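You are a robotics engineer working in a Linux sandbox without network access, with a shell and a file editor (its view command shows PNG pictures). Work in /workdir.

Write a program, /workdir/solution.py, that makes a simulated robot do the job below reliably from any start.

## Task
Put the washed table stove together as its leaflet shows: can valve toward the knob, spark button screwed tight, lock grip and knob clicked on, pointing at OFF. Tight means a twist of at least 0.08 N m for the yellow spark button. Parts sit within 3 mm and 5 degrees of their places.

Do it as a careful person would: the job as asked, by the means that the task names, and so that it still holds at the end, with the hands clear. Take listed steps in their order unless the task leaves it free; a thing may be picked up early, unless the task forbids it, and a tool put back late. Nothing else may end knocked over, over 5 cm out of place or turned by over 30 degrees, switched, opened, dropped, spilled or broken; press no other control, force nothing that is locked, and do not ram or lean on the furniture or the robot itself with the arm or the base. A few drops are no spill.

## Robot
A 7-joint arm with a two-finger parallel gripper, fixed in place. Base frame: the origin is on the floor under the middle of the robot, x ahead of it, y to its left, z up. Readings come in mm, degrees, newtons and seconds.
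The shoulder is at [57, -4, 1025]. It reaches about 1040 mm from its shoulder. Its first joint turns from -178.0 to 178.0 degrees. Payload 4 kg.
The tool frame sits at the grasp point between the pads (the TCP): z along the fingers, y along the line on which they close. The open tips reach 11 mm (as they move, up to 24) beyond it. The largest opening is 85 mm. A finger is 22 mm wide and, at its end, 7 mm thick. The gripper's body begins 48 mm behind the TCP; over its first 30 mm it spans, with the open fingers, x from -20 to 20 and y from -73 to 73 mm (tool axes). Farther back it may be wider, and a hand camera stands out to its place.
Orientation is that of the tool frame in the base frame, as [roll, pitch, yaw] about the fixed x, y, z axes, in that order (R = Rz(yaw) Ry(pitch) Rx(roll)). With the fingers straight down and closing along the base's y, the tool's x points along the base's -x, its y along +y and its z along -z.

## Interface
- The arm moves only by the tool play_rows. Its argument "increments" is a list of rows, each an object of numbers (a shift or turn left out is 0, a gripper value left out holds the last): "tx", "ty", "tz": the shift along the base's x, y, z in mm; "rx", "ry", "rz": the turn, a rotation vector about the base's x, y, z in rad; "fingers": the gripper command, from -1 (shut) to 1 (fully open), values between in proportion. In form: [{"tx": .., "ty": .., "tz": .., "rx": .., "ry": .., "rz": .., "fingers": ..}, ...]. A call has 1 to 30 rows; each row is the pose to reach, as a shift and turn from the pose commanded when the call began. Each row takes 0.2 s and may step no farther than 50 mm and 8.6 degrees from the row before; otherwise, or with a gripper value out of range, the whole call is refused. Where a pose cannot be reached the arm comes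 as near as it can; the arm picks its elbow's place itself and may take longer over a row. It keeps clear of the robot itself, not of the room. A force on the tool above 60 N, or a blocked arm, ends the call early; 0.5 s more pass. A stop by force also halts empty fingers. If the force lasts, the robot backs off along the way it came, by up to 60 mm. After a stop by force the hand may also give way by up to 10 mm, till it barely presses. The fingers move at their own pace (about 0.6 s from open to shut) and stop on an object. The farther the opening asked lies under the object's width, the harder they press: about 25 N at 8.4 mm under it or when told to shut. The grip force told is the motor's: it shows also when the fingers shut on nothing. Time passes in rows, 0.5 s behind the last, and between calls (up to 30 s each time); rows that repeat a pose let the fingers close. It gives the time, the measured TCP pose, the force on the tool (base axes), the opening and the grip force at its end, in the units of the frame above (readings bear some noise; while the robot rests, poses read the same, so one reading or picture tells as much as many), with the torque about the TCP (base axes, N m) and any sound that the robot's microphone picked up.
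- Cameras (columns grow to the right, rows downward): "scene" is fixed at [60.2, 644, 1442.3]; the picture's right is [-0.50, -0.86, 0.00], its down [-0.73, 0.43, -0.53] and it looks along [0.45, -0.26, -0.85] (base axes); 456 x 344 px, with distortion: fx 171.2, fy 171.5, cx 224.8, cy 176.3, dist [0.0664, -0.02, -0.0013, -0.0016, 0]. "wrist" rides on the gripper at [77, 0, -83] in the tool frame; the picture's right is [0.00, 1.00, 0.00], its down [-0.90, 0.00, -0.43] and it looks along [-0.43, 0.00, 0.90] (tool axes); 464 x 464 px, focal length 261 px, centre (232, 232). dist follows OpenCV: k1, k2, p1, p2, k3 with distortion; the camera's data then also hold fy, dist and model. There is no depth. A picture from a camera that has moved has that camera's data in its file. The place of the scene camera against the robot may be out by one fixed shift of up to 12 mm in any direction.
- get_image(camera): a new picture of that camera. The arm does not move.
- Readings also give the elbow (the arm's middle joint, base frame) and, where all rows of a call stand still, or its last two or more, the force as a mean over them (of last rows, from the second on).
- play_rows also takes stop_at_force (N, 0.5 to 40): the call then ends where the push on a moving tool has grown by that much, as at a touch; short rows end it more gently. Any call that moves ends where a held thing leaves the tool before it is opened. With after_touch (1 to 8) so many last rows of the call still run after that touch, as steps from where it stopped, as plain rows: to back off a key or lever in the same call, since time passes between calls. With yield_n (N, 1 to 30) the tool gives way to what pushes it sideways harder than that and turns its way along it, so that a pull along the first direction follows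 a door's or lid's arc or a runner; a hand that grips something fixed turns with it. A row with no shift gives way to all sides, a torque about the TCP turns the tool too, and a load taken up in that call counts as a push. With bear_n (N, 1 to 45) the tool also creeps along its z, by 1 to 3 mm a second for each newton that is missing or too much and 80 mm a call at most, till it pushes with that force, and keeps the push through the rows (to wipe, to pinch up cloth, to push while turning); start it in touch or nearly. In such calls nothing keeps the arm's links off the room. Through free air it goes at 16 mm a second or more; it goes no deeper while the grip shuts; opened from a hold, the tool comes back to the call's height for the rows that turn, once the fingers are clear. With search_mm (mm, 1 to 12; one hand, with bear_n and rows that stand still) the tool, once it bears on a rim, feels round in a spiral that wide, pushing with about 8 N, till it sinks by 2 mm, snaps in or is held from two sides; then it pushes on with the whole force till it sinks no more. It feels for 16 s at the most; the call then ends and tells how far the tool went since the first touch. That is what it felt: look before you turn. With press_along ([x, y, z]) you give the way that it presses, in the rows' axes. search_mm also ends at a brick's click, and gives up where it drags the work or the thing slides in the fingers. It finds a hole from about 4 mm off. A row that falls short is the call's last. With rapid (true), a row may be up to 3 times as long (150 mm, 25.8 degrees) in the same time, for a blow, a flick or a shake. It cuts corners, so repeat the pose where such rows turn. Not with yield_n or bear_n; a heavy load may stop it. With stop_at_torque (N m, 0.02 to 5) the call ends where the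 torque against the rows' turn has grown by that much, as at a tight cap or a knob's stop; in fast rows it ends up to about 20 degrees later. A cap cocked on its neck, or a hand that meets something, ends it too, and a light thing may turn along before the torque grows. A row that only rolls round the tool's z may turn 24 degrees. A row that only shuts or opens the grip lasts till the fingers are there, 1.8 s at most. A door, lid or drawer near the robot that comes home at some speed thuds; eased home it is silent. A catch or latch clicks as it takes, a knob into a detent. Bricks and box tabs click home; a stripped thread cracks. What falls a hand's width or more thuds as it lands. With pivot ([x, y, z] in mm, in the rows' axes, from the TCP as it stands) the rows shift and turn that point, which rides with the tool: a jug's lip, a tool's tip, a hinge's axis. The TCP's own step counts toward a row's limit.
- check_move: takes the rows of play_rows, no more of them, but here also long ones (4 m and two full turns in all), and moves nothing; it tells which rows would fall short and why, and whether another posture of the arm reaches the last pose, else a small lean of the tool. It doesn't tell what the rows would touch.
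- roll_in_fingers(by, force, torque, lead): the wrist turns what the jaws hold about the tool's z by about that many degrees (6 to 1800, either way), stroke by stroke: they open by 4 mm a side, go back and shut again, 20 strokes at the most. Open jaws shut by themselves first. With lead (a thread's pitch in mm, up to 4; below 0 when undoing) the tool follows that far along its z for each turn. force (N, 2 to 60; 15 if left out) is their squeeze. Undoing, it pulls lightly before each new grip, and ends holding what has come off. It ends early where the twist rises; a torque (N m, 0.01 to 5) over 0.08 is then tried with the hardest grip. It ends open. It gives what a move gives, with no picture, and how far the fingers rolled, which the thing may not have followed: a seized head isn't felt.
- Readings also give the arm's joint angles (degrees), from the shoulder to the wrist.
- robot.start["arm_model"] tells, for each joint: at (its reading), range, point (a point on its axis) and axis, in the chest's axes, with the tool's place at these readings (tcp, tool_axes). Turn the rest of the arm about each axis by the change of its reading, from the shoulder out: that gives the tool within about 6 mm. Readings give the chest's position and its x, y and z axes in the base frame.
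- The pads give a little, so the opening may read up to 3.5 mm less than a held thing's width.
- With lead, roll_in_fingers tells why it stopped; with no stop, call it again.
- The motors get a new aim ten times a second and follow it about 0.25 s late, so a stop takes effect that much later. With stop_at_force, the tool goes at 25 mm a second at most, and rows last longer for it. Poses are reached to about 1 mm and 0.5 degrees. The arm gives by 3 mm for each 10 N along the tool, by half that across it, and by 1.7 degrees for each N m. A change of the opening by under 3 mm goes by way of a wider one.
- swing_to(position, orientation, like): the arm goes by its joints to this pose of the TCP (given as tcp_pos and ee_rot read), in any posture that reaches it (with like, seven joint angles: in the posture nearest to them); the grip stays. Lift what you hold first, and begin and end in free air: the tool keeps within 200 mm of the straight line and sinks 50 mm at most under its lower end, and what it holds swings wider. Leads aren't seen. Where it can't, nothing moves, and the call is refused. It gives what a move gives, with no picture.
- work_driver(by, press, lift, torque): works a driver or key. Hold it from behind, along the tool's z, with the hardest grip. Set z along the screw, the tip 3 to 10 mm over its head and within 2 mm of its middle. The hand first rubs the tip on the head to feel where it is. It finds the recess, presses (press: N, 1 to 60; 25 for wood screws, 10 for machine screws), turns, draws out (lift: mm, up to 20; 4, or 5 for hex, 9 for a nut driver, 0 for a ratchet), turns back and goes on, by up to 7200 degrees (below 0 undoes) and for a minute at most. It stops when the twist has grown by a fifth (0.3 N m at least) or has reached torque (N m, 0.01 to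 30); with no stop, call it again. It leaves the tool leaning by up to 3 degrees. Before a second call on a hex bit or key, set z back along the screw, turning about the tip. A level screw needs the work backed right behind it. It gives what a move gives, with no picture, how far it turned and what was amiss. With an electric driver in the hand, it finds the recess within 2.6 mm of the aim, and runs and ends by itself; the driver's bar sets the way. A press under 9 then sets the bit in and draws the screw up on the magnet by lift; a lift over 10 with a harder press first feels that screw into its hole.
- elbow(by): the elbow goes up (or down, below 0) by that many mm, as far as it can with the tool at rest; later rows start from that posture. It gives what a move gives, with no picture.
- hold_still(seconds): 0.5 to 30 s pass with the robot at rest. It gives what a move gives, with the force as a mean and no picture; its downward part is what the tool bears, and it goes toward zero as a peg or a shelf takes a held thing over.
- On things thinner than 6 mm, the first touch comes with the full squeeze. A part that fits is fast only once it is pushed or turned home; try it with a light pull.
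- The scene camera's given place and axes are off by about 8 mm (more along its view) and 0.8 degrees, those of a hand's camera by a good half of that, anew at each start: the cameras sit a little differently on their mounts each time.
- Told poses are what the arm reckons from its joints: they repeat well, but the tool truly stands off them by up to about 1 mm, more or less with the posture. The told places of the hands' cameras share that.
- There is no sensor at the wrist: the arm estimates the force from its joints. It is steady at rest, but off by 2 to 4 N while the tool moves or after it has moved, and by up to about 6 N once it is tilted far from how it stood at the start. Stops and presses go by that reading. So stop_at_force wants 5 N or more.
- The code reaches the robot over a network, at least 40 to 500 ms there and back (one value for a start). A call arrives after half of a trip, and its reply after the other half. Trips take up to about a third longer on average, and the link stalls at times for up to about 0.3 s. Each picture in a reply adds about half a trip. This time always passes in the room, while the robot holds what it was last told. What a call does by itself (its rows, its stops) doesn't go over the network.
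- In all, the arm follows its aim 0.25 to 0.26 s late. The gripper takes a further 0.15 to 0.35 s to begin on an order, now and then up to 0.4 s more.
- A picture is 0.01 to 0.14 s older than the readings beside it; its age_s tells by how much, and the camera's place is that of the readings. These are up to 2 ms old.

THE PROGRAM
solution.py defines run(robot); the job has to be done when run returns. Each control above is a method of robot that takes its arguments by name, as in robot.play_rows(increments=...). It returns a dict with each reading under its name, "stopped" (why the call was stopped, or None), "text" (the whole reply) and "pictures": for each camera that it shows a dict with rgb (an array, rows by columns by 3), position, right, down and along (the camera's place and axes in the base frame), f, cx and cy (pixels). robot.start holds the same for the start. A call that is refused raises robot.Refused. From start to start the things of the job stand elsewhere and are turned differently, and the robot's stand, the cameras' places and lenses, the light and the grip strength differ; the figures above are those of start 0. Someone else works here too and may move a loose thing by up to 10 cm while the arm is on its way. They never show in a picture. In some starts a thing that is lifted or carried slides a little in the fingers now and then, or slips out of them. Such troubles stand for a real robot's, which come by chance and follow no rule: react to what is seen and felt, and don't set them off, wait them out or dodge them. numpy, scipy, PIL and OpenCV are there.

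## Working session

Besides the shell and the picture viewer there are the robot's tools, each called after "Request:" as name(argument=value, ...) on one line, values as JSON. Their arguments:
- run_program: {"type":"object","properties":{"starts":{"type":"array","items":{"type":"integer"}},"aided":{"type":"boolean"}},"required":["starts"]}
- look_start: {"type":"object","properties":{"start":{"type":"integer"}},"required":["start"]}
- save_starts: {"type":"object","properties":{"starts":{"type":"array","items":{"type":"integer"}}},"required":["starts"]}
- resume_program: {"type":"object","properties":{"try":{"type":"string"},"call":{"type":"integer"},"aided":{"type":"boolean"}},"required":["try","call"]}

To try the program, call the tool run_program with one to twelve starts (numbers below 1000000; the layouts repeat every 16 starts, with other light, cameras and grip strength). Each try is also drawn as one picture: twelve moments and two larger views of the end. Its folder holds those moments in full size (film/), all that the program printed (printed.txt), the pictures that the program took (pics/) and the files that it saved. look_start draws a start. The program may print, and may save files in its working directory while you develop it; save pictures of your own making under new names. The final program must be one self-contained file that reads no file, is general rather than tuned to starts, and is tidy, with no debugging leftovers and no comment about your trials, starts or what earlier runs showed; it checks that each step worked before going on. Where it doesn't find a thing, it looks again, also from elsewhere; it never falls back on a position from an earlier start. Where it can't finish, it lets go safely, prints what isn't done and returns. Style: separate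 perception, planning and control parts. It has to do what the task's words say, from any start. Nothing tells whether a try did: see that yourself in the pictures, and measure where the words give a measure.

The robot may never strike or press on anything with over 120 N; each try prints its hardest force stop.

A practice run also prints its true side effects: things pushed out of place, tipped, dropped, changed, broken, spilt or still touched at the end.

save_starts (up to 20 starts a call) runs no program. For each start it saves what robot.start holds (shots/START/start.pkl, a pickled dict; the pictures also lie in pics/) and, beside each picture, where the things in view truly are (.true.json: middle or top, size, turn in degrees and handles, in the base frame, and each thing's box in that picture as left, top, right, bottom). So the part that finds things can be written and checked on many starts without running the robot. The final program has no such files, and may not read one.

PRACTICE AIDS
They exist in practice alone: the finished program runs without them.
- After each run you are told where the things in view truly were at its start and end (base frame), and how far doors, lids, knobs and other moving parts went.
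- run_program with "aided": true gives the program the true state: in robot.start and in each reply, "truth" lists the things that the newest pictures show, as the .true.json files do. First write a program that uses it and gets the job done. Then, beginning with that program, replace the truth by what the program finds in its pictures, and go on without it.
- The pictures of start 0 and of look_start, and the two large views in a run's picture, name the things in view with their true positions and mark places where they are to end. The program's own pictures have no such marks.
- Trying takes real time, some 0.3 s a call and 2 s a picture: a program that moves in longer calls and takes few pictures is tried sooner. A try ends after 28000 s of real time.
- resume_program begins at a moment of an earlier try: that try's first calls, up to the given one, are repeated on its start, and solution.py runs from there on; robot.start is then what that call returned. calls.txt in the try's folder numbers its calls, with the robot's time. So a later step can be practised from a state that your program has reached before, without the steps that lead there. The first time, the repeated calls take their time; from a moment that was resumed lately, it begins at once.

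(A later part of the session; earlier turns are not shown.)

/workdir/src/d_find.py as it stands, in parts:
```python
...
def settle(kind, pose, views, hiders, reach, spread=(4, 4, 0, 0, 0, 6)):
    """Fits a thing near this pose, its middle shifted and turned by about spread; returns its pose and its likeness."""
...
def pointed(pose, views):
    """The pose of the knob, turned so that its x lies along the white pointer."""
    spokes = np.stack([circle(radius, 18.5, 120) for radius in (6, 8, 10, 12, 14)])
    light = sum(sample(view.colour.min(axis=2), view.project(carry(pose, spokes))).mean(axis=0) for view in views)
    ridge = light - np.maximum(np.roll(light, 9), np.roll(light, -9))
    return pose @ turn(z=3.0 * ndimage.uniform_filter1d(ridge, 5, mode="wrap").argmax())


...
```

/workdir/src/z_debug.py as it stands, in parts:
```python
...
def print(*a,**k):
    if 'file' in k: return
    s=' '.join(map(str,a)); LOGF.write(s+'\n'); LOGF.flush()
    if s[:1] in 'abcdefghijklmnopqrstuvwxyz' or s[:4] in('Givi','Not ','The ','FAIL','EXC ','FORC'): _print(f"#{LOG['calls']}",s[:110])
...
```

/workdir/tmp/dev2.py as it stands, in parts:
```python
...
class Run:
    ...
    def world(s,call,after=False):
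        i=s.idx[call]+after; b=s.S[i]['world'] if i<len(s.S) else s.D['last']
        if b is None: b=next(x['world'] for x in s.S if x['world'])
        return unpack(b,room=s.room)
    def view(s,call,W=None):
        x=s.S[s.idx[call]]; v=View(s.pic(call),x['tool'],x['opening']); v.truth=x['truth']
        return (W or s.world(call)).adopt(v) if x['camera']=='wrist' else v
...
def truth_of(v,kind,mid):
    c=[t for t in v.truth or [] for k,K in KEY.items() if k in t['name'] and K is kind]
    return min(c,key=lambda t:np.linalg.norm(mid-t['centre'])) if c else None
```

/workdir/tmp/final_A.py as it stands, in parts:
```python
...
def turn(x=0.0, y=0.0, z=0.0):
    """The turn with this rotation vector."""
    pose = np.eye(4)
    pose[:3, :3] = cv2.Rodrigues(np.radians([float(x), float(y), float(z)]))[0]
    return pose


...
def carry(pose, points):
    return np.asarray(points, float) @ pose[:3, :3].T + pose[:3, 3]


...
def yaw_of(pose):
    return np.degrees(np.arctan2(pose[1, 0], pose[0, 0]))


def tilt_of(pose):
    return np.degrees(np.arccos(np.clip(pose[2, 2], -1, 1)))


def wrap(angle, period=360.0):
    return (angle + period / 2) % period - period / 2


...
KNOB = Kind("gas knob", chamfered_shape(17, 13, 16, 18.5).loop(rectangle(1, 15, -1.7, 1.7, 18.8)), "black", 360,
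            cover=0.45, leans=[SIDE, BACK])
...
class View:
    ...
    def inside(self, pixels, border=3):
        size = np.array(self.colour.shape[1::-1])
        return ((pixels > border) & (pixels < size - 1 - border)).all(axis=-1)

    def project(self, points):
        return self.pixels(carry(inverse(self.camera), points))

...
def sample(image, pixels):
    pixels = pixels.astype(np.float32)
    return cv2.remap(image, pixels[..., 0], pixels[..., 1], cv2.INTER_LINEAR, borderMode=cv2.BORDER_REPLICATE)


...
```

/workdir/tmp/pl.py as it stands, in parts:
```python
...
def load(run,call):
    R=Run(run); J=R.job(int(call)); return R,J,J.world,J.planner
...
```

```bash
cd /workdir; cat src/f_plan.py
```

```text
Grip = namedtuple("Grip", "tool touch width wide loose cost")
Grip.__doc__ = """The tool and the middle of its touch in the part's frame, the part's width there, the openings for
coming to the part and for leaving it, and how poor a grip it is."""
Seat = namedtuple("Seat", "host pose entry caught drops room lean cost slant",
                  defaults=((0,), 4.0, 66.0, 0.0, np.eye(4)))
Seat.__doc__ = """A part's pose in the frame of the thing that bears it, how far it sinks into that place, the height
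under which it is caught in it, the heights from which it may be let go where the fingers cannot follow it, the most
room that they can have there, how far they may lean, how poor a choice it is, and how it is tilted on the way in."""
Plan = namedtuple("Plan", "cost thing grip seat drop")
UP = np.array([0.0, 0.0, 1.0])
BOWS = (0, 20, -20, 40, -40, 65, -65, 95, -95)


def pinches(point, headings, tilts, width, cost=0.0, wide=None, corner=0.0):
    """Grips whose finger tips reach a point of the part. At heading 0 they close along the part's y.

    A tilted tip brings its lower corner to the point, if that is to lie so far off the tip's middle.
    """
    for heading, flip, tilt in itertools.product(headings, (0, 180), tilts):
        tips = flat(*point, heading + flip) @ DOWN @ turn(y=tilt) @ shift(x=corner * np.clip(tilt / 20, -1, 1))
        yield Grip(tips @ shift(z=-tip_reach(width)), np.add(point, (0, 0, 5)), width, wide or min(width + 18, 85),
                   min(width + 5, 85), cost + (tilt / 40) ** 2)


def clasps(touch, headings, width, lean=(0, 0, 0), cost=0.8):
    """Grips from all round on a point of the part, for when it has fallen over; the pads' ends or corners hold it."""
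    for heading, flip, tilt in itertools.product(headings, (0, 180), range(-180, 180, 10)):
        frame = shift(*touch) @ turn(*lean) @ turn(z=heading + flip) @ DOWN @ turn(y=tilt)
        for aside, depth, poor in ((0, 10, 0.0), (0, 4.5, 0.3), (-8, 3.2, 0.7), (8, 3.2, 0.7)):
            yield Grip(frame @ shift(aside, 0, depth - tip_reach(width)), np.array(touch), width, min(width + 18, 85),
                       width + 5, cost + poor)


def spread_of(most, step=5):
    return range(-most, most + 1, step)


def can_grips(heights, leans, depth, cost=0.0):
    """Grips from the side whose finger tips pass the can's axis by this depth."""
    for heading, lean, height, flip in itertools.product(range(0, 360, 15), leans, heights, (0, 180)):
        tips = flat(0, 0, height, heading) @ DOWN @ turn(y=lean) @ turn(z=flip) @ shift(z=depth)
        yield Grip(tips @ shift(z=-tip_reach(65)), np.array([0, 0, height]), 65, 85, 70, cost + 0.03 * abs(height - 70))


def upright_grips(kind):
    all_round = range(0, 180, 15)
    if kind is PAN:
        yield from pinches((0, 0, PAN_FLOOR + 0.3), all_round, spread_of(45), 79, corner=8)
    elif kind is HEAD:
        yield from pinches((0, 0, 19), range(0, 180, 10), spread_of(65), 53.5)
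    elif kind is CAP:
        yield from pinches((0, 0, 7.5), all_round, spread_of(35), 51.5, corner=8)
    elif kind is RING:
        for heading in range(0, 360, 15):
            for height, cost in ((15, 0.0), (18, 0.6)):
                point = carry(turn(z=heading), (0, 42, height))
                yield from pinches(point, [heading], [*spread_of(30), -50, -40, 40, 50], 2.6, cost, wide=22)
    elif kind is SUPPORT:
        yield from pinches((11, 0, 28), [0], spread_of(50), 11.5)
        for height, cost in ((30, 1.8), (35, 2.1)):
            yield from pinches((0, 0, height), [90], spread_of(50), 57.5, cost, corner=6)
    elif kind is CRADLE:
        for side, (height, cost) in itertools.product((-1, 1), ((8, 0.0), (12, 0.5))):
            yield from pinches((side * 28, 0, height), [0], spread_of(30), 76, cost)
            for end in (-32, 32):
                yield from pinches((side * 28, end, height), [0], spread_of(30), 12, cost + 0.5)
            yield from pinches((0, side * 32, height + 4), [90], spread_of(45), 79.8, cost + 1.5)
    elif kind is CAN:
        yield from can_grips((70, 80), range(50, 131, 5), 7)
    elif kind is COVER:
        yield from pinches((0, 0, 31), [90], spread_of(50), 12, corner=10)
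        yield from pinches((0, 0, 32), [0], spread_of(50), 50, 0.7, corner=6)
    elif kind is BATTERY:
        yield from pinches((0, 0, 40), all_round, spread_of(40), 14, corner=6)
    elif kind is BUTTON:
        yield from pinches((0, 0, 14), all_round, spread_of(30, 10), 27.6, corner=6)
    elif kind is LOCK:
        yield from pinches((0, 0, 8), all_round, spread_of(30), 19.6, corner=6)
    elif kind is KNOB:
        yield from pinches((0, 0, 4), all_round, spread_of(30), 34, corner=6)


WAISTS = {HEAD: ([27], 53.5), CAP: ([10], 51.5), BATTERY: ([41, 25, 9], 14), BUTTON: ([14, 7], 27.6),
          LOCK: ([13, 6], 19.6), KNOB: ([8], 34)}


@functools.lru_cache(maxsize=None)
def grips_for(kind, fallen):
    grips = list(upright_grips(kind))
    if fallen and kind in WAISTS:
        heights, width = WAISTS[kind]
        grips += [grip for height in heights for grip in clasps((0, 0, height), range(0, 180, 30), width)]
        if kind is not HEAD:
            grips += clasps(kind.middle, [0], 2 * kind.middle[2], (90, 0, 0), 2.5)
    elif fallen and kind is SUPPORT:
        grips += [*clasps((12, 0, 27), [0], 11.5), *clasps((12, 0, 17), [90], 33.5),
                  *clasps((9, 0, 24), [0], 47.7, (90, 0, 0)), *clasps((0, 0, 40), [90], 57.5, cost=1.5)]
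    elif fallen and kind is CAN:
        grips += [*can_grips((45, 60, 90), (60, 75, 90, 105), 7, 0.5),
                  *can_grips((45, 60, 75, 90), (60, 75, 90, 105), 2, 1.5)]
    return grips


def seats_for(kind, world, spins=24):
    """The free places that the leaflet has for this kind of part, in all the turns that are as good as each other."""
    def host(wanted):
        return next(thing for thing in world.things if thing.kind is wanted)

    case, any_way = world.case, [turn(z=360 * k / spins) for k in range(spins)]
    if kind is PAN:
        return [Seat(case, flat(*BURNER_AT, DECK, yaw), 16, 3.5) for yaw in (0, 90, 180, 270)]
    if kind is HEAD:
        return [Seat(case, shift(*BURNER_AT, DECK) @ way, 16, 8) for way in any_way]
    if kind is CAP:
        return [Seat(host(HEAD), shift(z=28) @ way, 6, 3.2, room=0.5) for way in any_way]
    if kind is RING:
        return [Seat(host(PAN), shift(z=PAN_FLOOR) @ way, 6, 3.2, (0, 2, 4), 0.5) for way in any_way]
    if kind is SUPPORT:
        seats = [Seat(host(PAN), turn(z=yaw) @ shift(67.0, 0, PAN_FLOOR), 12, 6) for yaw in (45, 135, 225, 315)]
        fitted = [thing.pose for thing in world.things if thing.seat]
        return [seat for seat in seats if all(gap(pose, seated(seat)) > 10 for pose in fitted)]
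    if kind is CRADLE:
        level = [Seat(case, flat(*BAY_AT, BAY_FLOOR, yaw), 55, 15, (0, 4, 8, 12)) for yaw in (0, 180)]
        return level + [seat._replace(entry=66, drops=(14, 18), cost=3.0, slant=turn(x=tilt))
                        for seat, tilt in zip(level, (10, -10))]
    if kind is CAN:
        lying_in_bay = shift(*BAY_AT, 44.3) @ turn(x=90) @ shift(z=-64.8)
        return [Seat(case, lying_in_bay @ way, 53, 10, (0, 4, 8, 11), 1.0) for way in any_way]
    if kind is COVER:
        return [Seat(case, flat(*BAY_AT, LEDGE, yaw), 26, 5) for yaw in (0, 180)]
    if kind is BATTERY:
        return [Seat(case, shift(*TUBE_AT, 30.5) @ way, 38, 15, (0, 2, 4, 8, 12), 2.0) for way in any_way]
    if kind is BUTTON:
        return [Seat(case, shift(*TUBE_AT, 58.5) @ way, 23, 9, lean=8) for way in any_way]
    if kind is LOCK:
        return [Seat(case, shift(*LOCK_AT, 58.5) @ way, 12, 2, lean=31) for way in any_way]
    return [Seat(case, flat(*KNOB_AT, 58.5, -90), 12, 2, lean=31)]


def seated(seat, drop=0.0):
    """The pose of a part in its seat, or so far above it."""
    pose = seat.host.pose @ seat.pose if seat.host else seat.pose
    return shift(z=drop) @ pose @ seat.slant if drop else pose


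class Planner:
    """Chooses grips and ways that the arm can reach and that keep clear of everything on the table."""

    def __init__(self, arm, world):
        self.arm, self.world, self.failed = arm, world, []

    @staticmethod
    def clearance(tool, opening, things):
        return apart(*hand_bulk(round(opening)), tool, things)

    @staticmethod
    def risk(clearance, least, ample):
        return np.inf if clearance < least else 3 * max(0.0, (ample - clearance) / (ample - least)) ** 2

    def strain(self, tool, rise):
        return max(self.arm.strain(tool), self.arm.strain(shift(z=rise) @ tool))

    def way_out(self, tool, opening, things):
        """How the open hand best leaves a pose, straight up or back along its fingers, and its room on that way."""
        def room(way):
            return min(self.clearance(shift(*(way * far)) @ tool, opening, things) for far in (8, 18, 32))

        upward = room(UP)
        backward = room(-tool[:3, 2]) if upward < 1.0 else -np.inf
        return (-tool[:3, 2], backward) if backward > upward + 0.5 else (UP, upward)

    def table_risk(self, tool, grip):
        height = carry(tool, hand_bulk(round(grip.width))[1])[:, 2].min() - self.world.table
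        room = self.world.room_for(carry(tool, hand_bulk(round(grip.wide))[1]))
        return np.inf if height < 1.0 else 0.15 * max(0.0, 15 - room)

    def pick_risk(self, thing, grip):
        tool, world = thing.pose @ grip.tool, self.world
        risk = self.table_risk(tool, grip) + sum(gap(tool, other) < 15 and angle_between(tool, other) < 25
                                                 for other in self.failed)
        if risk < np.inf:
            risk += self.risk(self.clearance(tool, grip.wide, [thing]), 0.2, 1.0)
        if risk < np.inf:
            risk += self.risk(self.clearance(tool, grip.wide, world.all_but(thing)), 0.5, 8.0)
        return risk if risk == np.inf or self.way_out(tool, grip.wide, world.all_but())[1] > 0 else np.inf

    def place_risk(self, thing, plan):
        pose, grip, others = seated(plan.seat, plan.drop), plan.grip, self.world.all_but(thing)
        tool, least = pose @ grip.tool, min(0.0, plan.seat.room - 1.5)
        risk = self.table_risk(tool, grip)
        if risk < np.inf:
            risk += self.risk(min(self.clearance(tool, opening, others) for opening in (grip.width, grip.loose)),
                              least, plan.seat.room)
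        if risk < np.inf and self.way_out(tool, grip.loose, others + [Thing(thing.kind, pose)])[1] <= least:
            return np.inf
        return risk

    def choose(self, thing, seats, most=20.0, held=None, anyhow=False):
        """The cheapest way to grip a thing, unless it is held, and to bring it to one of the seats; or None.

        A best-first search: each stage adds to the cost of a plan, and the stages that take longest come last.
        """
        def reachable(plan):
            yield plan._replace(cost=plan.cost + self.strain(thing.pose @ plan.grip.tool, 50))

        def picked(plan):
            for wide, cost in ((plan.grip.wide, 0), (plan.grip.width + 8, 1.0), (plan.grip.width + 4, 3.0)):
                grip = plan.grip._replace(wide=min(wide, 85))
                risk = self.pick_risk(thing, grip)
                yield plan._replace(cost=plan.cost + cost + risk, grip=grip)
                if risk < 1.0:
                    return

        def reached(plan):
            tools = goals @ plan.grip.tool
            for k in np.flatnonzero(-tools[:, 2, 2] > steepness):
                seat, key = seats[k], (plan.grip.width, *np.rint(tools[k, :3] * [20, 20, 20, 0.5] + 0.123).ravel())
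                if key not in tried:
                    tried.add(key)
                    cost = plan.cost + seat.cost + self.strain(tools[k], seat.entry + 20)
                    yield from (plan._replace(cost=cost + 0.08 * drop, seat=seat, drop=drop) for drop in seat.drops)

        def placed(plan):
            yield plan._replace(cost=plan.cost + self.place_risk(thing, plan))

        if not seats:
            return None
        goals = np.array([seated(seat, seat.drops[0]) for seat in seats])
        steepness = np.cos(np.radians([seat.lean for seat in seats]))
        stages, order, tried = (reachable, picked, reached, placed), itertools.count(), set()
        grips = [held] if held else [grip for grip in grips_for(thing.kind, anyhow or tilt_of(thing.pose) > 1)
                                     if thing.pose[2] @ grip.tool[:, 2] < -0.3
                                     and (-goals[:, 2] @ grip.tool[:, 2] > steepness).any()]
        first = stages.index(reached) if held else 0
        heap = sorted((grip.cost, next(order), first, Plan(grip.cost, thing, grip, None, 0)) for grip in grips)
        while heap:
            _, _, stage, plan = heapq.heappop(heap)
            if stage == len(stages):
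                return plan
            for better in stages[stage](plan):
                if better.cost < most:
                    heapq.heappush(heap, (better.cost, next(order), stage + 1, better))
        return None

    def awkward(self, pose, room):
        """How awkward a place on the table is, for the arm's reach and for the room round it."""
        return abs(np.linalg.norm(pose[:2, 3] - self.arm.shoulder[:2]) - 500) / 100 + self.risk(max(room, 0), 0, 90)

    def spare_spots(self, thing):
        """A few free places on the table, well apart, those first where the arm is most at ease."""
        world, others, spots, chosen = self.world, self.world.all_but(thing), [], []
        outline = np.r_[circle(thing.kind.radius, 8, 16), circle(thing.kind.radius / 2, 1, 16)]
        for x, y in itertools.product(range(-300, 451, 30), range(-275, 51, 25)):
            spot = world.on_table(*carry(world.case.pose, (x, y, 0))[:2])
            around = carry(spot, outline)
            room = min(other.kind.shape.distance(carry(inverse(other.pose), around)).min() for other in others)
            if world.over_table(spot[:3, 3], 0.5 * thing.kind.radius) and min(room, world.room_for(around)) > 8:
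                spots.append((self.awkward(spot, room), len(spots), spot))
        for _, _, spot in sorted(spots):
            if all(gap(spot, other) > 90 for other in chosen):
                chosen.append(spot)
        return chosen[:3]

    def homeward(self, thing):
        """The place where a thing first stood, as a list of one seat if it is still free."""
        kind, others = thing.kind, self.world.all_but(thing)
        free = thing.home is not None and apart(kind.shape, kind.skin, thing.home, others) > 3
        return [Seat(None, thing.home, 0, np.inf)] if free else []

    @staticmethod
    def layings(kind, pose, cost):
        """The seats on the table that leave a thing as at this pose, for all that can be seen."""
        spins, drops = (range(0, 360, 15), (0, 3)) if kind.round and tilt_of(pose) > 1 else ([0], (0,))
        return [Seat(None, pose @ turn(z=spin), 0, np.inf, drops, cost=cost) for spin in spins]

    def stages(self, thing, seats, spot):
        """The ways to lay a thing on a spot from which new grips bring it to a seat, each with their cost."""
        kind, pose, stages = thing.kind, thing.pose, []
        for rest in kind.rests:
            if tilt_of(rest) > min(tilt_of(pose) + 20, 120):
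                continue
            goals, onward = seats + [stage for stage in stages if tilt_of(stage.pose) < tilt_of(rest) - 30], {}
            for yaw in range(0, 360, 30):
                thing.pose, alike = spot @ turn(z=yaw) @ rest, yaw if tilt_of(rest) > 1 else yaw % (kind.period or 1)
                if alike not in onward:
                    onward[alike] = self.choose(thing, goals, 6.0 if tilt_of(rest) < 1 else 11.0)
                if onward[alike]:
                    stages += self.layings(kind, thing.pose, onward[alike].cost + 2.5)
        thing.pose = pose
        return stages

    def detour(self, thing, seats):
        """The cheapest way to lay a thing on the table so that new grips can bring it to a seat, or None."""
        plans = (self.choose(thing, self.stages(thing, seats, spot)) for spot in self.spare_spots(thing))
        homes = [home._replace(cost=8.0) for home in self.homeward(thing) if gap(home.pose, thing.pose) > 5]
        return next(filter(None, plans), None) or self.choose(thing, homes)

    def aside(self, thing, held=None):
        """The cheapest way to get a thing to a free place on the table, or None."""
        seats = [seat for spot in self.spare_spots(thing) if held or gap(spot, thing.pose) > 80
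                 for rest in thing.kind.rests for yaw in range(0, 360, 30)
                 for seat in self.layings(thing.kind, spot @ turn(z=yaw) @ rest, 1 + tilt_of(rest) / 20)]
        return self.choose(thing, seats + self.homeward(thing) * bool(held), held=held, anyhow=True)

    def strokes(self, thing, way):
        """Strokes of the shut fingers that push a thing this way over the table, as (cost, start, end)."""
        others, foot = self.world.all_but(thing), np.r_[thing.middle[:2], self.world.table + 3]
        for grip in pinches(foot, range(0, 180, 30), spread_of(30, 15), 0, corner=10):
            if self.strain(grip.tool, 50) < np.inf:
                starts = (shift(*unit(way) * -back) @ grip.tool for back in itertools.count(0, 4))
                start = next(start for start in starts if self.clearance(start, 0, [thing]) > 3)
                stroke = [shift(*way * share) @ start for share in np.linspace(0, 1, 5)]
                room = min([self.clearance(tool, 0, others) for tool in stroke]
                           + [self.clearance(shift(z=up) @ start, 0, others + [thing]) for up in (10, 25, 45)])
                cost = sum(self.strain(tool, 50) + 3 * self.table_risk(tool, grip) for tool in (start, stroke[-1]))
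                yield grip.cost + cost + self.risk(room, 1, 6), start, stroke[-1]

    def shove(self, thing):
        """The start and end of the best stroke that pushes a thing to a less awkward place, or None."""
        world, kind, strokes = self.world, thing.kind, []
        for way in circle(60, 0, 18):
            poses = [shift(*way * share) @ thing.pose for share in np.linspace(0, 1, 5)]
            rooms = [apart(kind.shape, kind.skin, pose, world.all_but(thing)) for pose in poses]
            gain = self.awkward(poses[0], rooms[0]) - self.awkward(poses[-1], rooms[-1])
            if (gain > 0.3 and min(rooms) > min(rooms[0], 6) - 2 and world.over_table(thing.middle + way, 0)
                    and world.room_for(carry(poses[-1], kind.corners)) > 10):
                strokes += [(cost - gain, *ends) for cost, *ends in self.strokes(thing, way) if cost < 8]
        return min(strokes, key=lambda stroke: stroke[0])[1:] if strokes else None

    def in_the_way(self, kind):
        """What has to come off the stove before this kind can go on: stray parts, and the supports over the ring."""
        world = self.world
        others = [thing for thing in world.all_but(world.case) if thing.kind is not kind and world.on_stove(thing)]
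        strays = [thing for thing in others if not thing.seat]
        return strays + [thing for thing in others if thing.seat and (kind, thing.kind) == (RING, SUPPORT)]

    def next_move(self, kind):
        """The best plan that brings a part of this kind to its seat or nearer to it, or that makes room; else None."""
        world, seats = self.world, seats_for(kind, self.world)
        if clearing := next(filter(None, map(self.aside, self.in_the_way(kind))), None):
            return clearing
        loose = [thing for thing in world.all_but(world.case) if not thing.seat and thing.kind is not STAND]
        things = [thing for thing in loose if thing.kind is kind]
        things = [thing for thing in things if thing.middle[2] > world.table + 50] or things
        if kind is SUPPORT:
            seats = [max(seats, key=lambda seat: np.linalg.norm(seated(seat)[:3, 3] - self.arm.shoulder))]
        plans = [self.choose(thing, seats) for thing in things if kind is not KNOB or tilt_of(thing.pose) < 50]
        if min((plan.cost for plan in plans if plan), default=np.inf) > 3.0:
            plans += [self.detour(thing, seats) for thing in things]
        best = min(filter(None, plans), key=lambda plan: plan.cost, default=None)
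        for thing in things:
            others = [other for other in world.near(thing.middle, thing.kind.radius + 60, thing) if other in loose]
            others.sort(key=lambda other: np.linalg.norm(other.middle - thing.middle) - other.kind.radius)
            best = best or next(filter(None, map(self.aside, [thing] + others)), None)
        return best

    def bulk(self, opening):
        """Points on the hand and its load, in the tool frame."""
        points, load = hand_bulk(round(opening))[1], self.world.load
        return np.r_[points, carry(load.held, load.thing.kind.skin)] if load else points

    def lift(self, tool, opening):
        """By how much the tool has to rise to be clear: with a load of what is near, else of all there is."""
        world, points = self.world, carry(tool, self.bulk(opening))
        lift = world.table + 25 - points[:, 2].min()
        for thing in world.all_but():
            corners = carry(thing.pose, thing.kind.corners)
            low = points[points[:, 2] < corners[:, 2].max() + 15]
            if world.load and len(low):
                outline = ConvexHull(corners[:, :2]).equations
                low = low[(low[:, :2] @ outline[:, :2].T + outline[:, 2]).max(axis=1) < 35]
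            if len(low):
                lift = max(lift, corners[:, 2].max() + 15 - low[:, 2].min())
        return max(lift, 0.0)

    def above(self, tool, opening):
        return self.arm.within_reach(shift(z=self.lift(tool, opening)) @ tool)

    def aloft(self, tool, opening):
        """The lowest pose from this one upward that is clear of the things and of the obstacles."""
        tool = self.above(tool, opening)
        while self.world.room_for(carry(tool, self.bulk(opening))) < 10:
            tool = self.arm.within_reach(shift(z=10) @ tool)
        return tool

    def route(self, start, roll, goal, opening):
        """Rows from the start to the goal that pass over the things and round the obstacles, or else over these too."""
        def rooms(poses):
            return np.array([self.world.room_for(carry(pose, bulk)) for pose in poses])

        def bowed(bow):
            side = unit(np.cross(UP, goal[:3, 3] - start[:3, 3])) * bow
            return [self.arm.within_reach(shift(*side * np.sin(np.pi * k / (len(straight) - 1))) @ pose)
                    for k, pose in enumerate(straight)]

        step, bulk = 27.0 if self.world.load else 42.0, self.bulk(opening)
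        straight = crossing(self.arm, start, roll, goal, step - 4)
        ends = list(zip((start, goal), rooms([start, goal])))
        needed = np.array([min(8, *(room - 3 + 0.2 * gap(pose, end) for end, room in ends)) for pose in straight])
        level = next((way for way in map(bowed, BOWS) if (rooms(way) >= needed).all()), straight)
        places = np.array([pose[:2, 3] for pose in level])
        distances, lifts = np.linalg.norm(places[:, None] - places, axis=2), np.zeros(len(level))
        for _ in range(10):
            poses = [self.arm.within_reach(shift(z=lift) @ pose) for lift, pose in zip(lifts, level)]
            short = np.maximum([self.lift(pose, opening) for pose in poses], 25 * (rooms(poses) < needed))
            if short.max() < 2:
                break
            lifts = (lifts + short - 0.6 * np.maximum(distances - 15, 0)).max(axis=1)
        return through([start] + poses + [goal], step + 6)
```

```bash
cd /workdir/tmp; grep -n "def sample" -A8 ../src/*.py | head -20; cat > k2.py <<'E'
from dev2 import *
def pointed2(pose, views):
    def light(view, points):
        return sample(view.colour.min(axis=2), view.project(carry(pose, points)))
    pose = pointed(pose, views)
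    x, y = np.meshgrid(np.arange(4, 12.5), np.arange(-5, 5.1, 0.25))
    bar = sum(light(view, np.dstack([x, y, np.full(x.shape, 18.8)])) for view in views)
    bar = np.maximum(bar - (bar.max(axis=0) + bar.min(axis=0)) / 2, 1e-6)
    return pose @ turn(z=np.degrees(np.arctan(np.polyfit(x[0], (bar * y).sum(axis=0) / bar.sum(axis=0), 1)[0])))
for name in sys.argv[1:]:
    try: R=Run(name)
    except Exception as e: print(name,'no'); continue
    R.files=R.files[-len(R.S):]
    out=[]
    for c in R.calls[-14:]:
        if R.S[R.idx[c]]['camera']!='wrist': continue
        W=R.world(c,after=True); v=R.view(c,W)
        t=next(t for t in W.things if t.kind is KNOB)
        held=W.load and W.load.thing is t
        pose=v.tool@W.load.held if held else t.pose
        d=np.linalg.norm(v.camera[:3,3]-pose[:3,3])
        if tilt_of(pose)>30 or not v.inside(v.project(pose[:3,3]),10) or d>400: continue
        tr=truth_of(v,KNOB,pose[:3,3]); y0=yaw_of(pose)
        e=settle(KNOB,pointed(pose,[v]),[v],[],3,(1,1,0,0,0,10))[0]
        out.append(f"{'H' if held else 'S' if t.fast else 't'}{d:.0f}:{wrap(yaw_of(pointed2(pose,[v]))-y0):.1f}/{wrap(yaw_of(e)-y0):.1f}"+(f"[{wrap(tr['yaw']-90-y0):.0f}]" if tr else ''))
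    print(name[-3:],' '.join(out))
E
sed -i "s/'S' if t.fast else/'S' if t.seat else/" k2.py
OMP_NUM_THREADS=1 timeout 500 python k2.py 026_start97 024_start{92,93,94,95,98,100} 020_start{48,50,51,52,53,54,55,56,57,58,59} 022_start{72,73,74,75,76,77,78,79,80,81}
```

```text
../src/c_see.py:90:def sample(image, pixels):
../src/c_see.py-91-    pixels = pixels.astype(np.float32)
../src/c_see.py-92-    return cv2.remap(image, pixels[..., 0], pixels[..., 1], cv2.INTER_LINEAR, borderMode=cv2.BORDER_REPLICATE)
../src/c_see.py-93-
../src/c_see.py-94-
../src/c_see.py-95-class Trace:
../src/c_see.py-96-    """The visible edges of a shape laid over a picture, with the picture's contrast across each of them."""
../src/c_see.py-97-    STEP = 0.5
../src/c_see.py-98-
t97 t391:-2.5/-1.1[-1] t226:-0.5/-0.1[-0] t155:-1.3/0.2[-1] H140:-1.7/3.0[-1] H140:-13.2/-9.0[-16] H140:-13.2/-6.0[-16] H140:-13.1/-6.0[-16] t137:-16.1/-14.6[-16] S186:-16.5/-15.8[-16] S364:-15.1/-12.9[-16] S306:-15.6/-15.4[-16] S301:-16.8/-15.7[-16]
t92 t333:-0.6/5.0[-0] t325:-0.2/9.7[-0] t359:68.6/48.0[-0] t235:0.0/0.1[-1] t154:0.2/-0.0[-0] H133:0.8/0.0[1] H133:0.4/0.0[1] H133:0.3/0.0[0] H133:0.3/0.0[0] t132:-0.1/-0.4[0] S189:0.7/0.2[0] S352:0.3/0.6[0] S294:-0.2/0.2[0] S282:-0.4/0.3[-0]
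t93 t354:2.8/2.9[2] t328:3.2/4.3[2] t316:4.1/8.9[2] t350:36.2/21.0[2] t237:-0.1/-0.5[1] t158:0.5/-0.2[1] H138:0.3/0.0[1] H138:-0.5/0.0[-0] H138:-0.5/0.0[-0] t137:-0.6/-1.0[0] S192:0.4/-0.1[0] S354:27.9/0.0[0] S293:117.5/132.0[0] S274:0.2/0.0[-0]
t94 t348:-1.8/3.1[0] t218:-0.2/-0.0[1] t142:-0.8/0.1[-0] H121:-1.0/0.0[-0] H121:-1.5/0.0[-0] H121:-1.4/0.0[-1] t121:-1.1/-0.6[-1] S174:-0.4/-0.6[-1] S340:0.0/1.5[-1] S286:-0.5/-1.3[-1] S288:-0.7/-0.6[-1]
t95 t383:0.9/11.8[-2] t372:-3.6/12.0[-2] t228:-0.2/-0.2[-0] t149:-0.2/0.0[-0] H129:0.1/0.0[-0] H129:0.0/0.0[0] H129:-0.2/0.0[0] H129:-0.2/0.0[-0] t128:-0.1/-0.0[0] S185:0.2/-0.1[0] S354:-6.2/-42.0[0] S293:130.3/129.0[0] S268:-0.4/0.0[0]
t98 t131:-1.4/-0.9[-1] t314:-1.5/-1.0[-1] t319:-1.0/-0.9[-1] t314:0.8/0.4[0] t236:-0.6/0.1[0] t157:-1.0/0.0[-0] H134:-0.1/0.0[-0] H134:0.3/0.0[0] H134:-0.1/0.0[0] t134:0.1/-0.1[-1] S192:0.2/-0.2[0] S353:-1.7/2.7[0] S296:-0.4/-0.4[0] S293:-0.5/0.2[0]
100 H137:-0.2/3.0[-0] H137:-0.7/3.0[-0] H137:-0.9/3.0[-0] H137:0.4/3.0[-1] H137:0.0/3.0[-1] H137:-0.2/3.0[-1] H137:0.1/3.0[-1] H137:0.3/3.0[-0] H137:0.6/3.0[-1] t135:-0.2/-0.2[-1] S189:-0.6/-0.9[-1] S359:-11.7/-18.0[-1] S299:100.9/126.0[-1] S281:-0.1/-0.6[-1]
t48 t216:0.5/-0.0[1] t147:-1.7/0.3[-1] H129:-1.8/3.0[-1] H129:-1.5/3.0[-1] H129:-1.5/3.0[-1] t129:-1.3/0.3[-1] S175:-1.0/-1.1[-1] S349:-0.3/6.0[-1] S289:34.5/0.0[-1] S277:0.3/-0.7[-1]
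t50 t319:151.5/166.2[-7] t324:125.7/155.4[-7] t320:-0.6/-0.2[-1] t237:-0.2/0.0[-1] t159:-0.1/-0.2[-0] H139:0.4/0.0[-0] H139:-1.0/0.0[-0] H139:-0.9/0.0[0] H139:-1.0/0.0[0] t137:-1.0/-0.5[0] S193:0.4/0.0[0] S357:0.1/2.9[0] S300:0.4/-0.4[0] S298:-0.3/0.3[-0]
t51 t376:1.4/3.6[-0] t219:0.1/0.0[-1] t139:0.2/-0.0[-0] H120:0.2/0.0[1] H120:-0.2/0.0[1] H120:-0.2/0.0[0] H120:-0.0/0.0[0] t118:-0.4/0.1[0] S174:0.1/0.2[0] S337:1.2/1.6[0] S278:27.1/-0.0[0] S259:0.0/0.4[0]
t52 t237:1.1/-0.0[0] t156:-0.2/0.1[-0] H134:0.6/6.0[-0] H134:1.2/6.0[1] H134:1.1/6.0[1] t133:-1.0/0.0[0] S192:-1.3/0.4[-0] S355:-25.1/-69.0[-0] S295:90.9/123.0[-0] S275:-0.3/-0.0[-0]
t53 t231:-1.5/0.1[-1] t152:-1.1/-0.5[-1] H133:-1.3/0.0[-1] H133:-1.2/0.0[-1] H133:-1.1/0.0[-1] H133:-0.8/0.0[0] t132:-0.7/-0.8[-1] S187:-0.5/-0.8[-0] S355:148.9/123.0[-0] S295:-145.6/-174.0[-0] S271:0.4/0.5[-1]
t54 t224:-0.4/-0.1[-0] t151:-0.5/0.1[-1] H133:-0.8/0.0[-1] H133:-1.1/0.0[-1] H133:-1.1/0.0[-0] t132:-1.0/-0.2[-1] S183:0.3/-1.3[-1] S357:0.9/0.8[-1] S301:-0.4/-1.3[-1] S298:-0.4/-0.5[-1]
t55 t319:-1.0/-1.1[-0] t287:0.6/-2.0[-0] t272:1.6/-1.5[-0] t313:1.2/-1.0[-0] t238:-0.4/-0.0[-0] t163:-1.1/0.1[-1] H144:-1.3/0.0[-1] H144:-1.8/0.0[-0] H144:-1.7/0.0[-1] t143:-1.4/-0.9[-1] S195:-0.6/-1.0[-0] S364:-0.8/1.4[-0] S305:-0.5/-0.5[-0] S301:-1.4/-0.8[-1]
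t56 t310:0.7/0.5[-0] t302:0.2/0.6[-0] t295:0.2/0.1[-0] t332:-140.9/-123.0[-0] t231:0.0/-0.0[0] t155:-1.2/0.2[-0] H136:-0.6/0.0[-0] H136:-0.6/0.0[-0] H136:-0.8/0.0[-0] t135:-0.4/-0.2[-0] S188:-0.1/-0.4[-0] S357:-0.3/1.7[-0] S299:9.4/3.0[-0] S288:-1.2/-0.3[-0]
t57 t225:0.7/-0.0[1] t150:-0.7/0.1[0] H130:-0.7/3.0[0] H130:-1.0/3.0[-0] H130:-0.7/3.0[0] H130:-0.8/3.0[0] t129:-1.0/-0.2[1] S182:0.6/-0.0[0] S352:2.6/6.0[0] S294:-41.8/-3.0[0] S281:-1.5/0.2[0]
t58 t319:0.5/-1.0[1] t290:-0.3/-2.4[1] t274:-1.8/-4.7[1] t315:0.3/-1.6[1] t235:-0.5/0.1[0] t157:0.4/-0.0[1] H137:1.4/0.0[1] H137:1.1/0.0[1] H137:1.1/0.0[1] t136:0.9/0.3[1] S192:0.8/0.4[2] S358:105.5/129.0[2] S304:163.8/129.0[2] S275:0.7/1.2[1]
t59 t374:-0.1/-4.7[1] t350:-49.8/-41.8[1] t369:-0.4/-2.9[1] t231:-0.6/0.1[0] t153:-0.5/-0.0[0] H134:-0.1/0.0[0] H134:-0.1/0.0[1] H134:-0.4/0.0[0] t133:-0.3/-0.9[0] S187:-0.0/-0.1[0] S356:-1.4/3.1[0] S298:0.5/0.4[0] S287:-0.6/-0.0[0]
t72 t291:-0.5/0.0 t284:-0.6/0.0 t276:-104.4/-75.0 t313:-86.6/-84.0 t212:-0.5/0.0 t134:-0.8/0.0 H116:-0.3/0.0 H115:-2.0/0.0 H115:-1.5/0.0 t114:-2.2/-2.0 S170:-0.8/-1.8 S338:-1.2/1.6 S281:-1.2/-1.6 S269:-1.1/-1.5
t73 t132:-13.6/0.9 t317:-2.4/0.0 t320:-1.0/-0.8 t313:-2.0/0.3 t224:-1.0/0.1 t152:-1.0/0.0 H134:-0.7/0.0 H134:-1.7/0.0 H134:-1.7/0.0 t135:-1.5/-0.7 S184:-0.3/-0.4 S357:-1.2/6.0 S298:-14.7/-3.0 S286:-1.0/0.2
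t74 t281:-1.5/-2.9 t273:-1.0/-3.9 t314:-1.7/-2.4 t236:-0.5/-0.1 t159:0.6/-0.1 H138:0.8/0.0 H138:1.0/0.0 H138:0.9/0.0 H138:1.1/0.0 t137:0.9/-0.1 S192:0.4/0.5 S359:-83.0/-57.0 S304:-155.3/-165.0 S276:9.7/3.0
t75 t358:-1.0/-3.5 t345:-59.9/-45.0 t379:-1.3/-2.5 t243:-0.3/-0.1 t166:0.3/-0.1 H146:-0.6/0.0 H146:-0.3/0.0 H146:-0.2/0.0 H146:-0.6/0.0 t145:-0.2/-0.4 S200:0.2/0.4 S368:-2.2/6.0 S309:36.0/3.0 S298:0.7/0.5
t76 t368:0.4/6.0 t243:-0.4/0.1 t161:-0.0/-0.0 H140:1.1/0.0 H140:0.2/0.0 H140:-0.1/0.0 t140:-0.1/-0.6 S198:0.4/-0.1 S360:-1.3/4.6 S301:1.8/0.0 S290:-0.3/0.2 S353:1.0/1.0 S304:0.2/1.0 S304:-0.9/-0.4
t77 t327:11.4/15.0 t320:47.6/54.0 t355:-155.6/-150.0 t238:1.4/-0.0 t161:1.0/0.1 H140:1.0/0.0 H140:0.9/0.0 H140:1.0/0.0 H140:0.7/0.0 t140:1.0/0.5 S194:-0.1/-0.6 S360:1.0/0.9 S299:15.1/-0.0 S280:0.0/0.3
t78 t345:-1.1/2.3 t367:0.3/1.8 t240:0.7/-0.1 t162:-0.6/0.1 H142:-0.2/0.0 H142:-0.8/0.0 H142:-1.0/0.0 H142:-0.8/0.0 t142:-1.4/-0.6 S196:-0.4/-0.4 S362:-3.0/0.6 S306:0.7/-1.6 S307:0.6/-0.6
t79 t380:-4.4/6.5 t373:-3.9/7.7 t230:-1.7/-0.5 t153:0.7/-0.0 H133:0.4/0.0 H133:-0.3/0.0 H133:-0.2/0.0 H133:-0.6/0.0 t132:0.2/0.9 S187:1.3/-0.1 S354:136.7/123.0 S295:-154.2/-159.0 S271:9.4/0.0
t80 t213:-1.1/0.1 t139:-0.8/0.0 H120:-1.1/0.0 H120:-0.1/0.0 H120:-0.5/0.0 t120:-0.2/-0.6 S171:-0.6/-0.9 S338:-0.3/9.0 S278:-20.1/0.0 S265:-1.9/-0.7
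t81 t400:-36.1/-19.0 t227:0.2/-0.1 t158:1.1/-0.0 H141:2.1/0.0 H141:-0.6/0.0 H141:-0.6/0.0 t141:-0.3/0.4 S187:1.0/-0.2 S367:1.6/1.2 S308:0.3/1.5 S304:-0.3/-0.1
```

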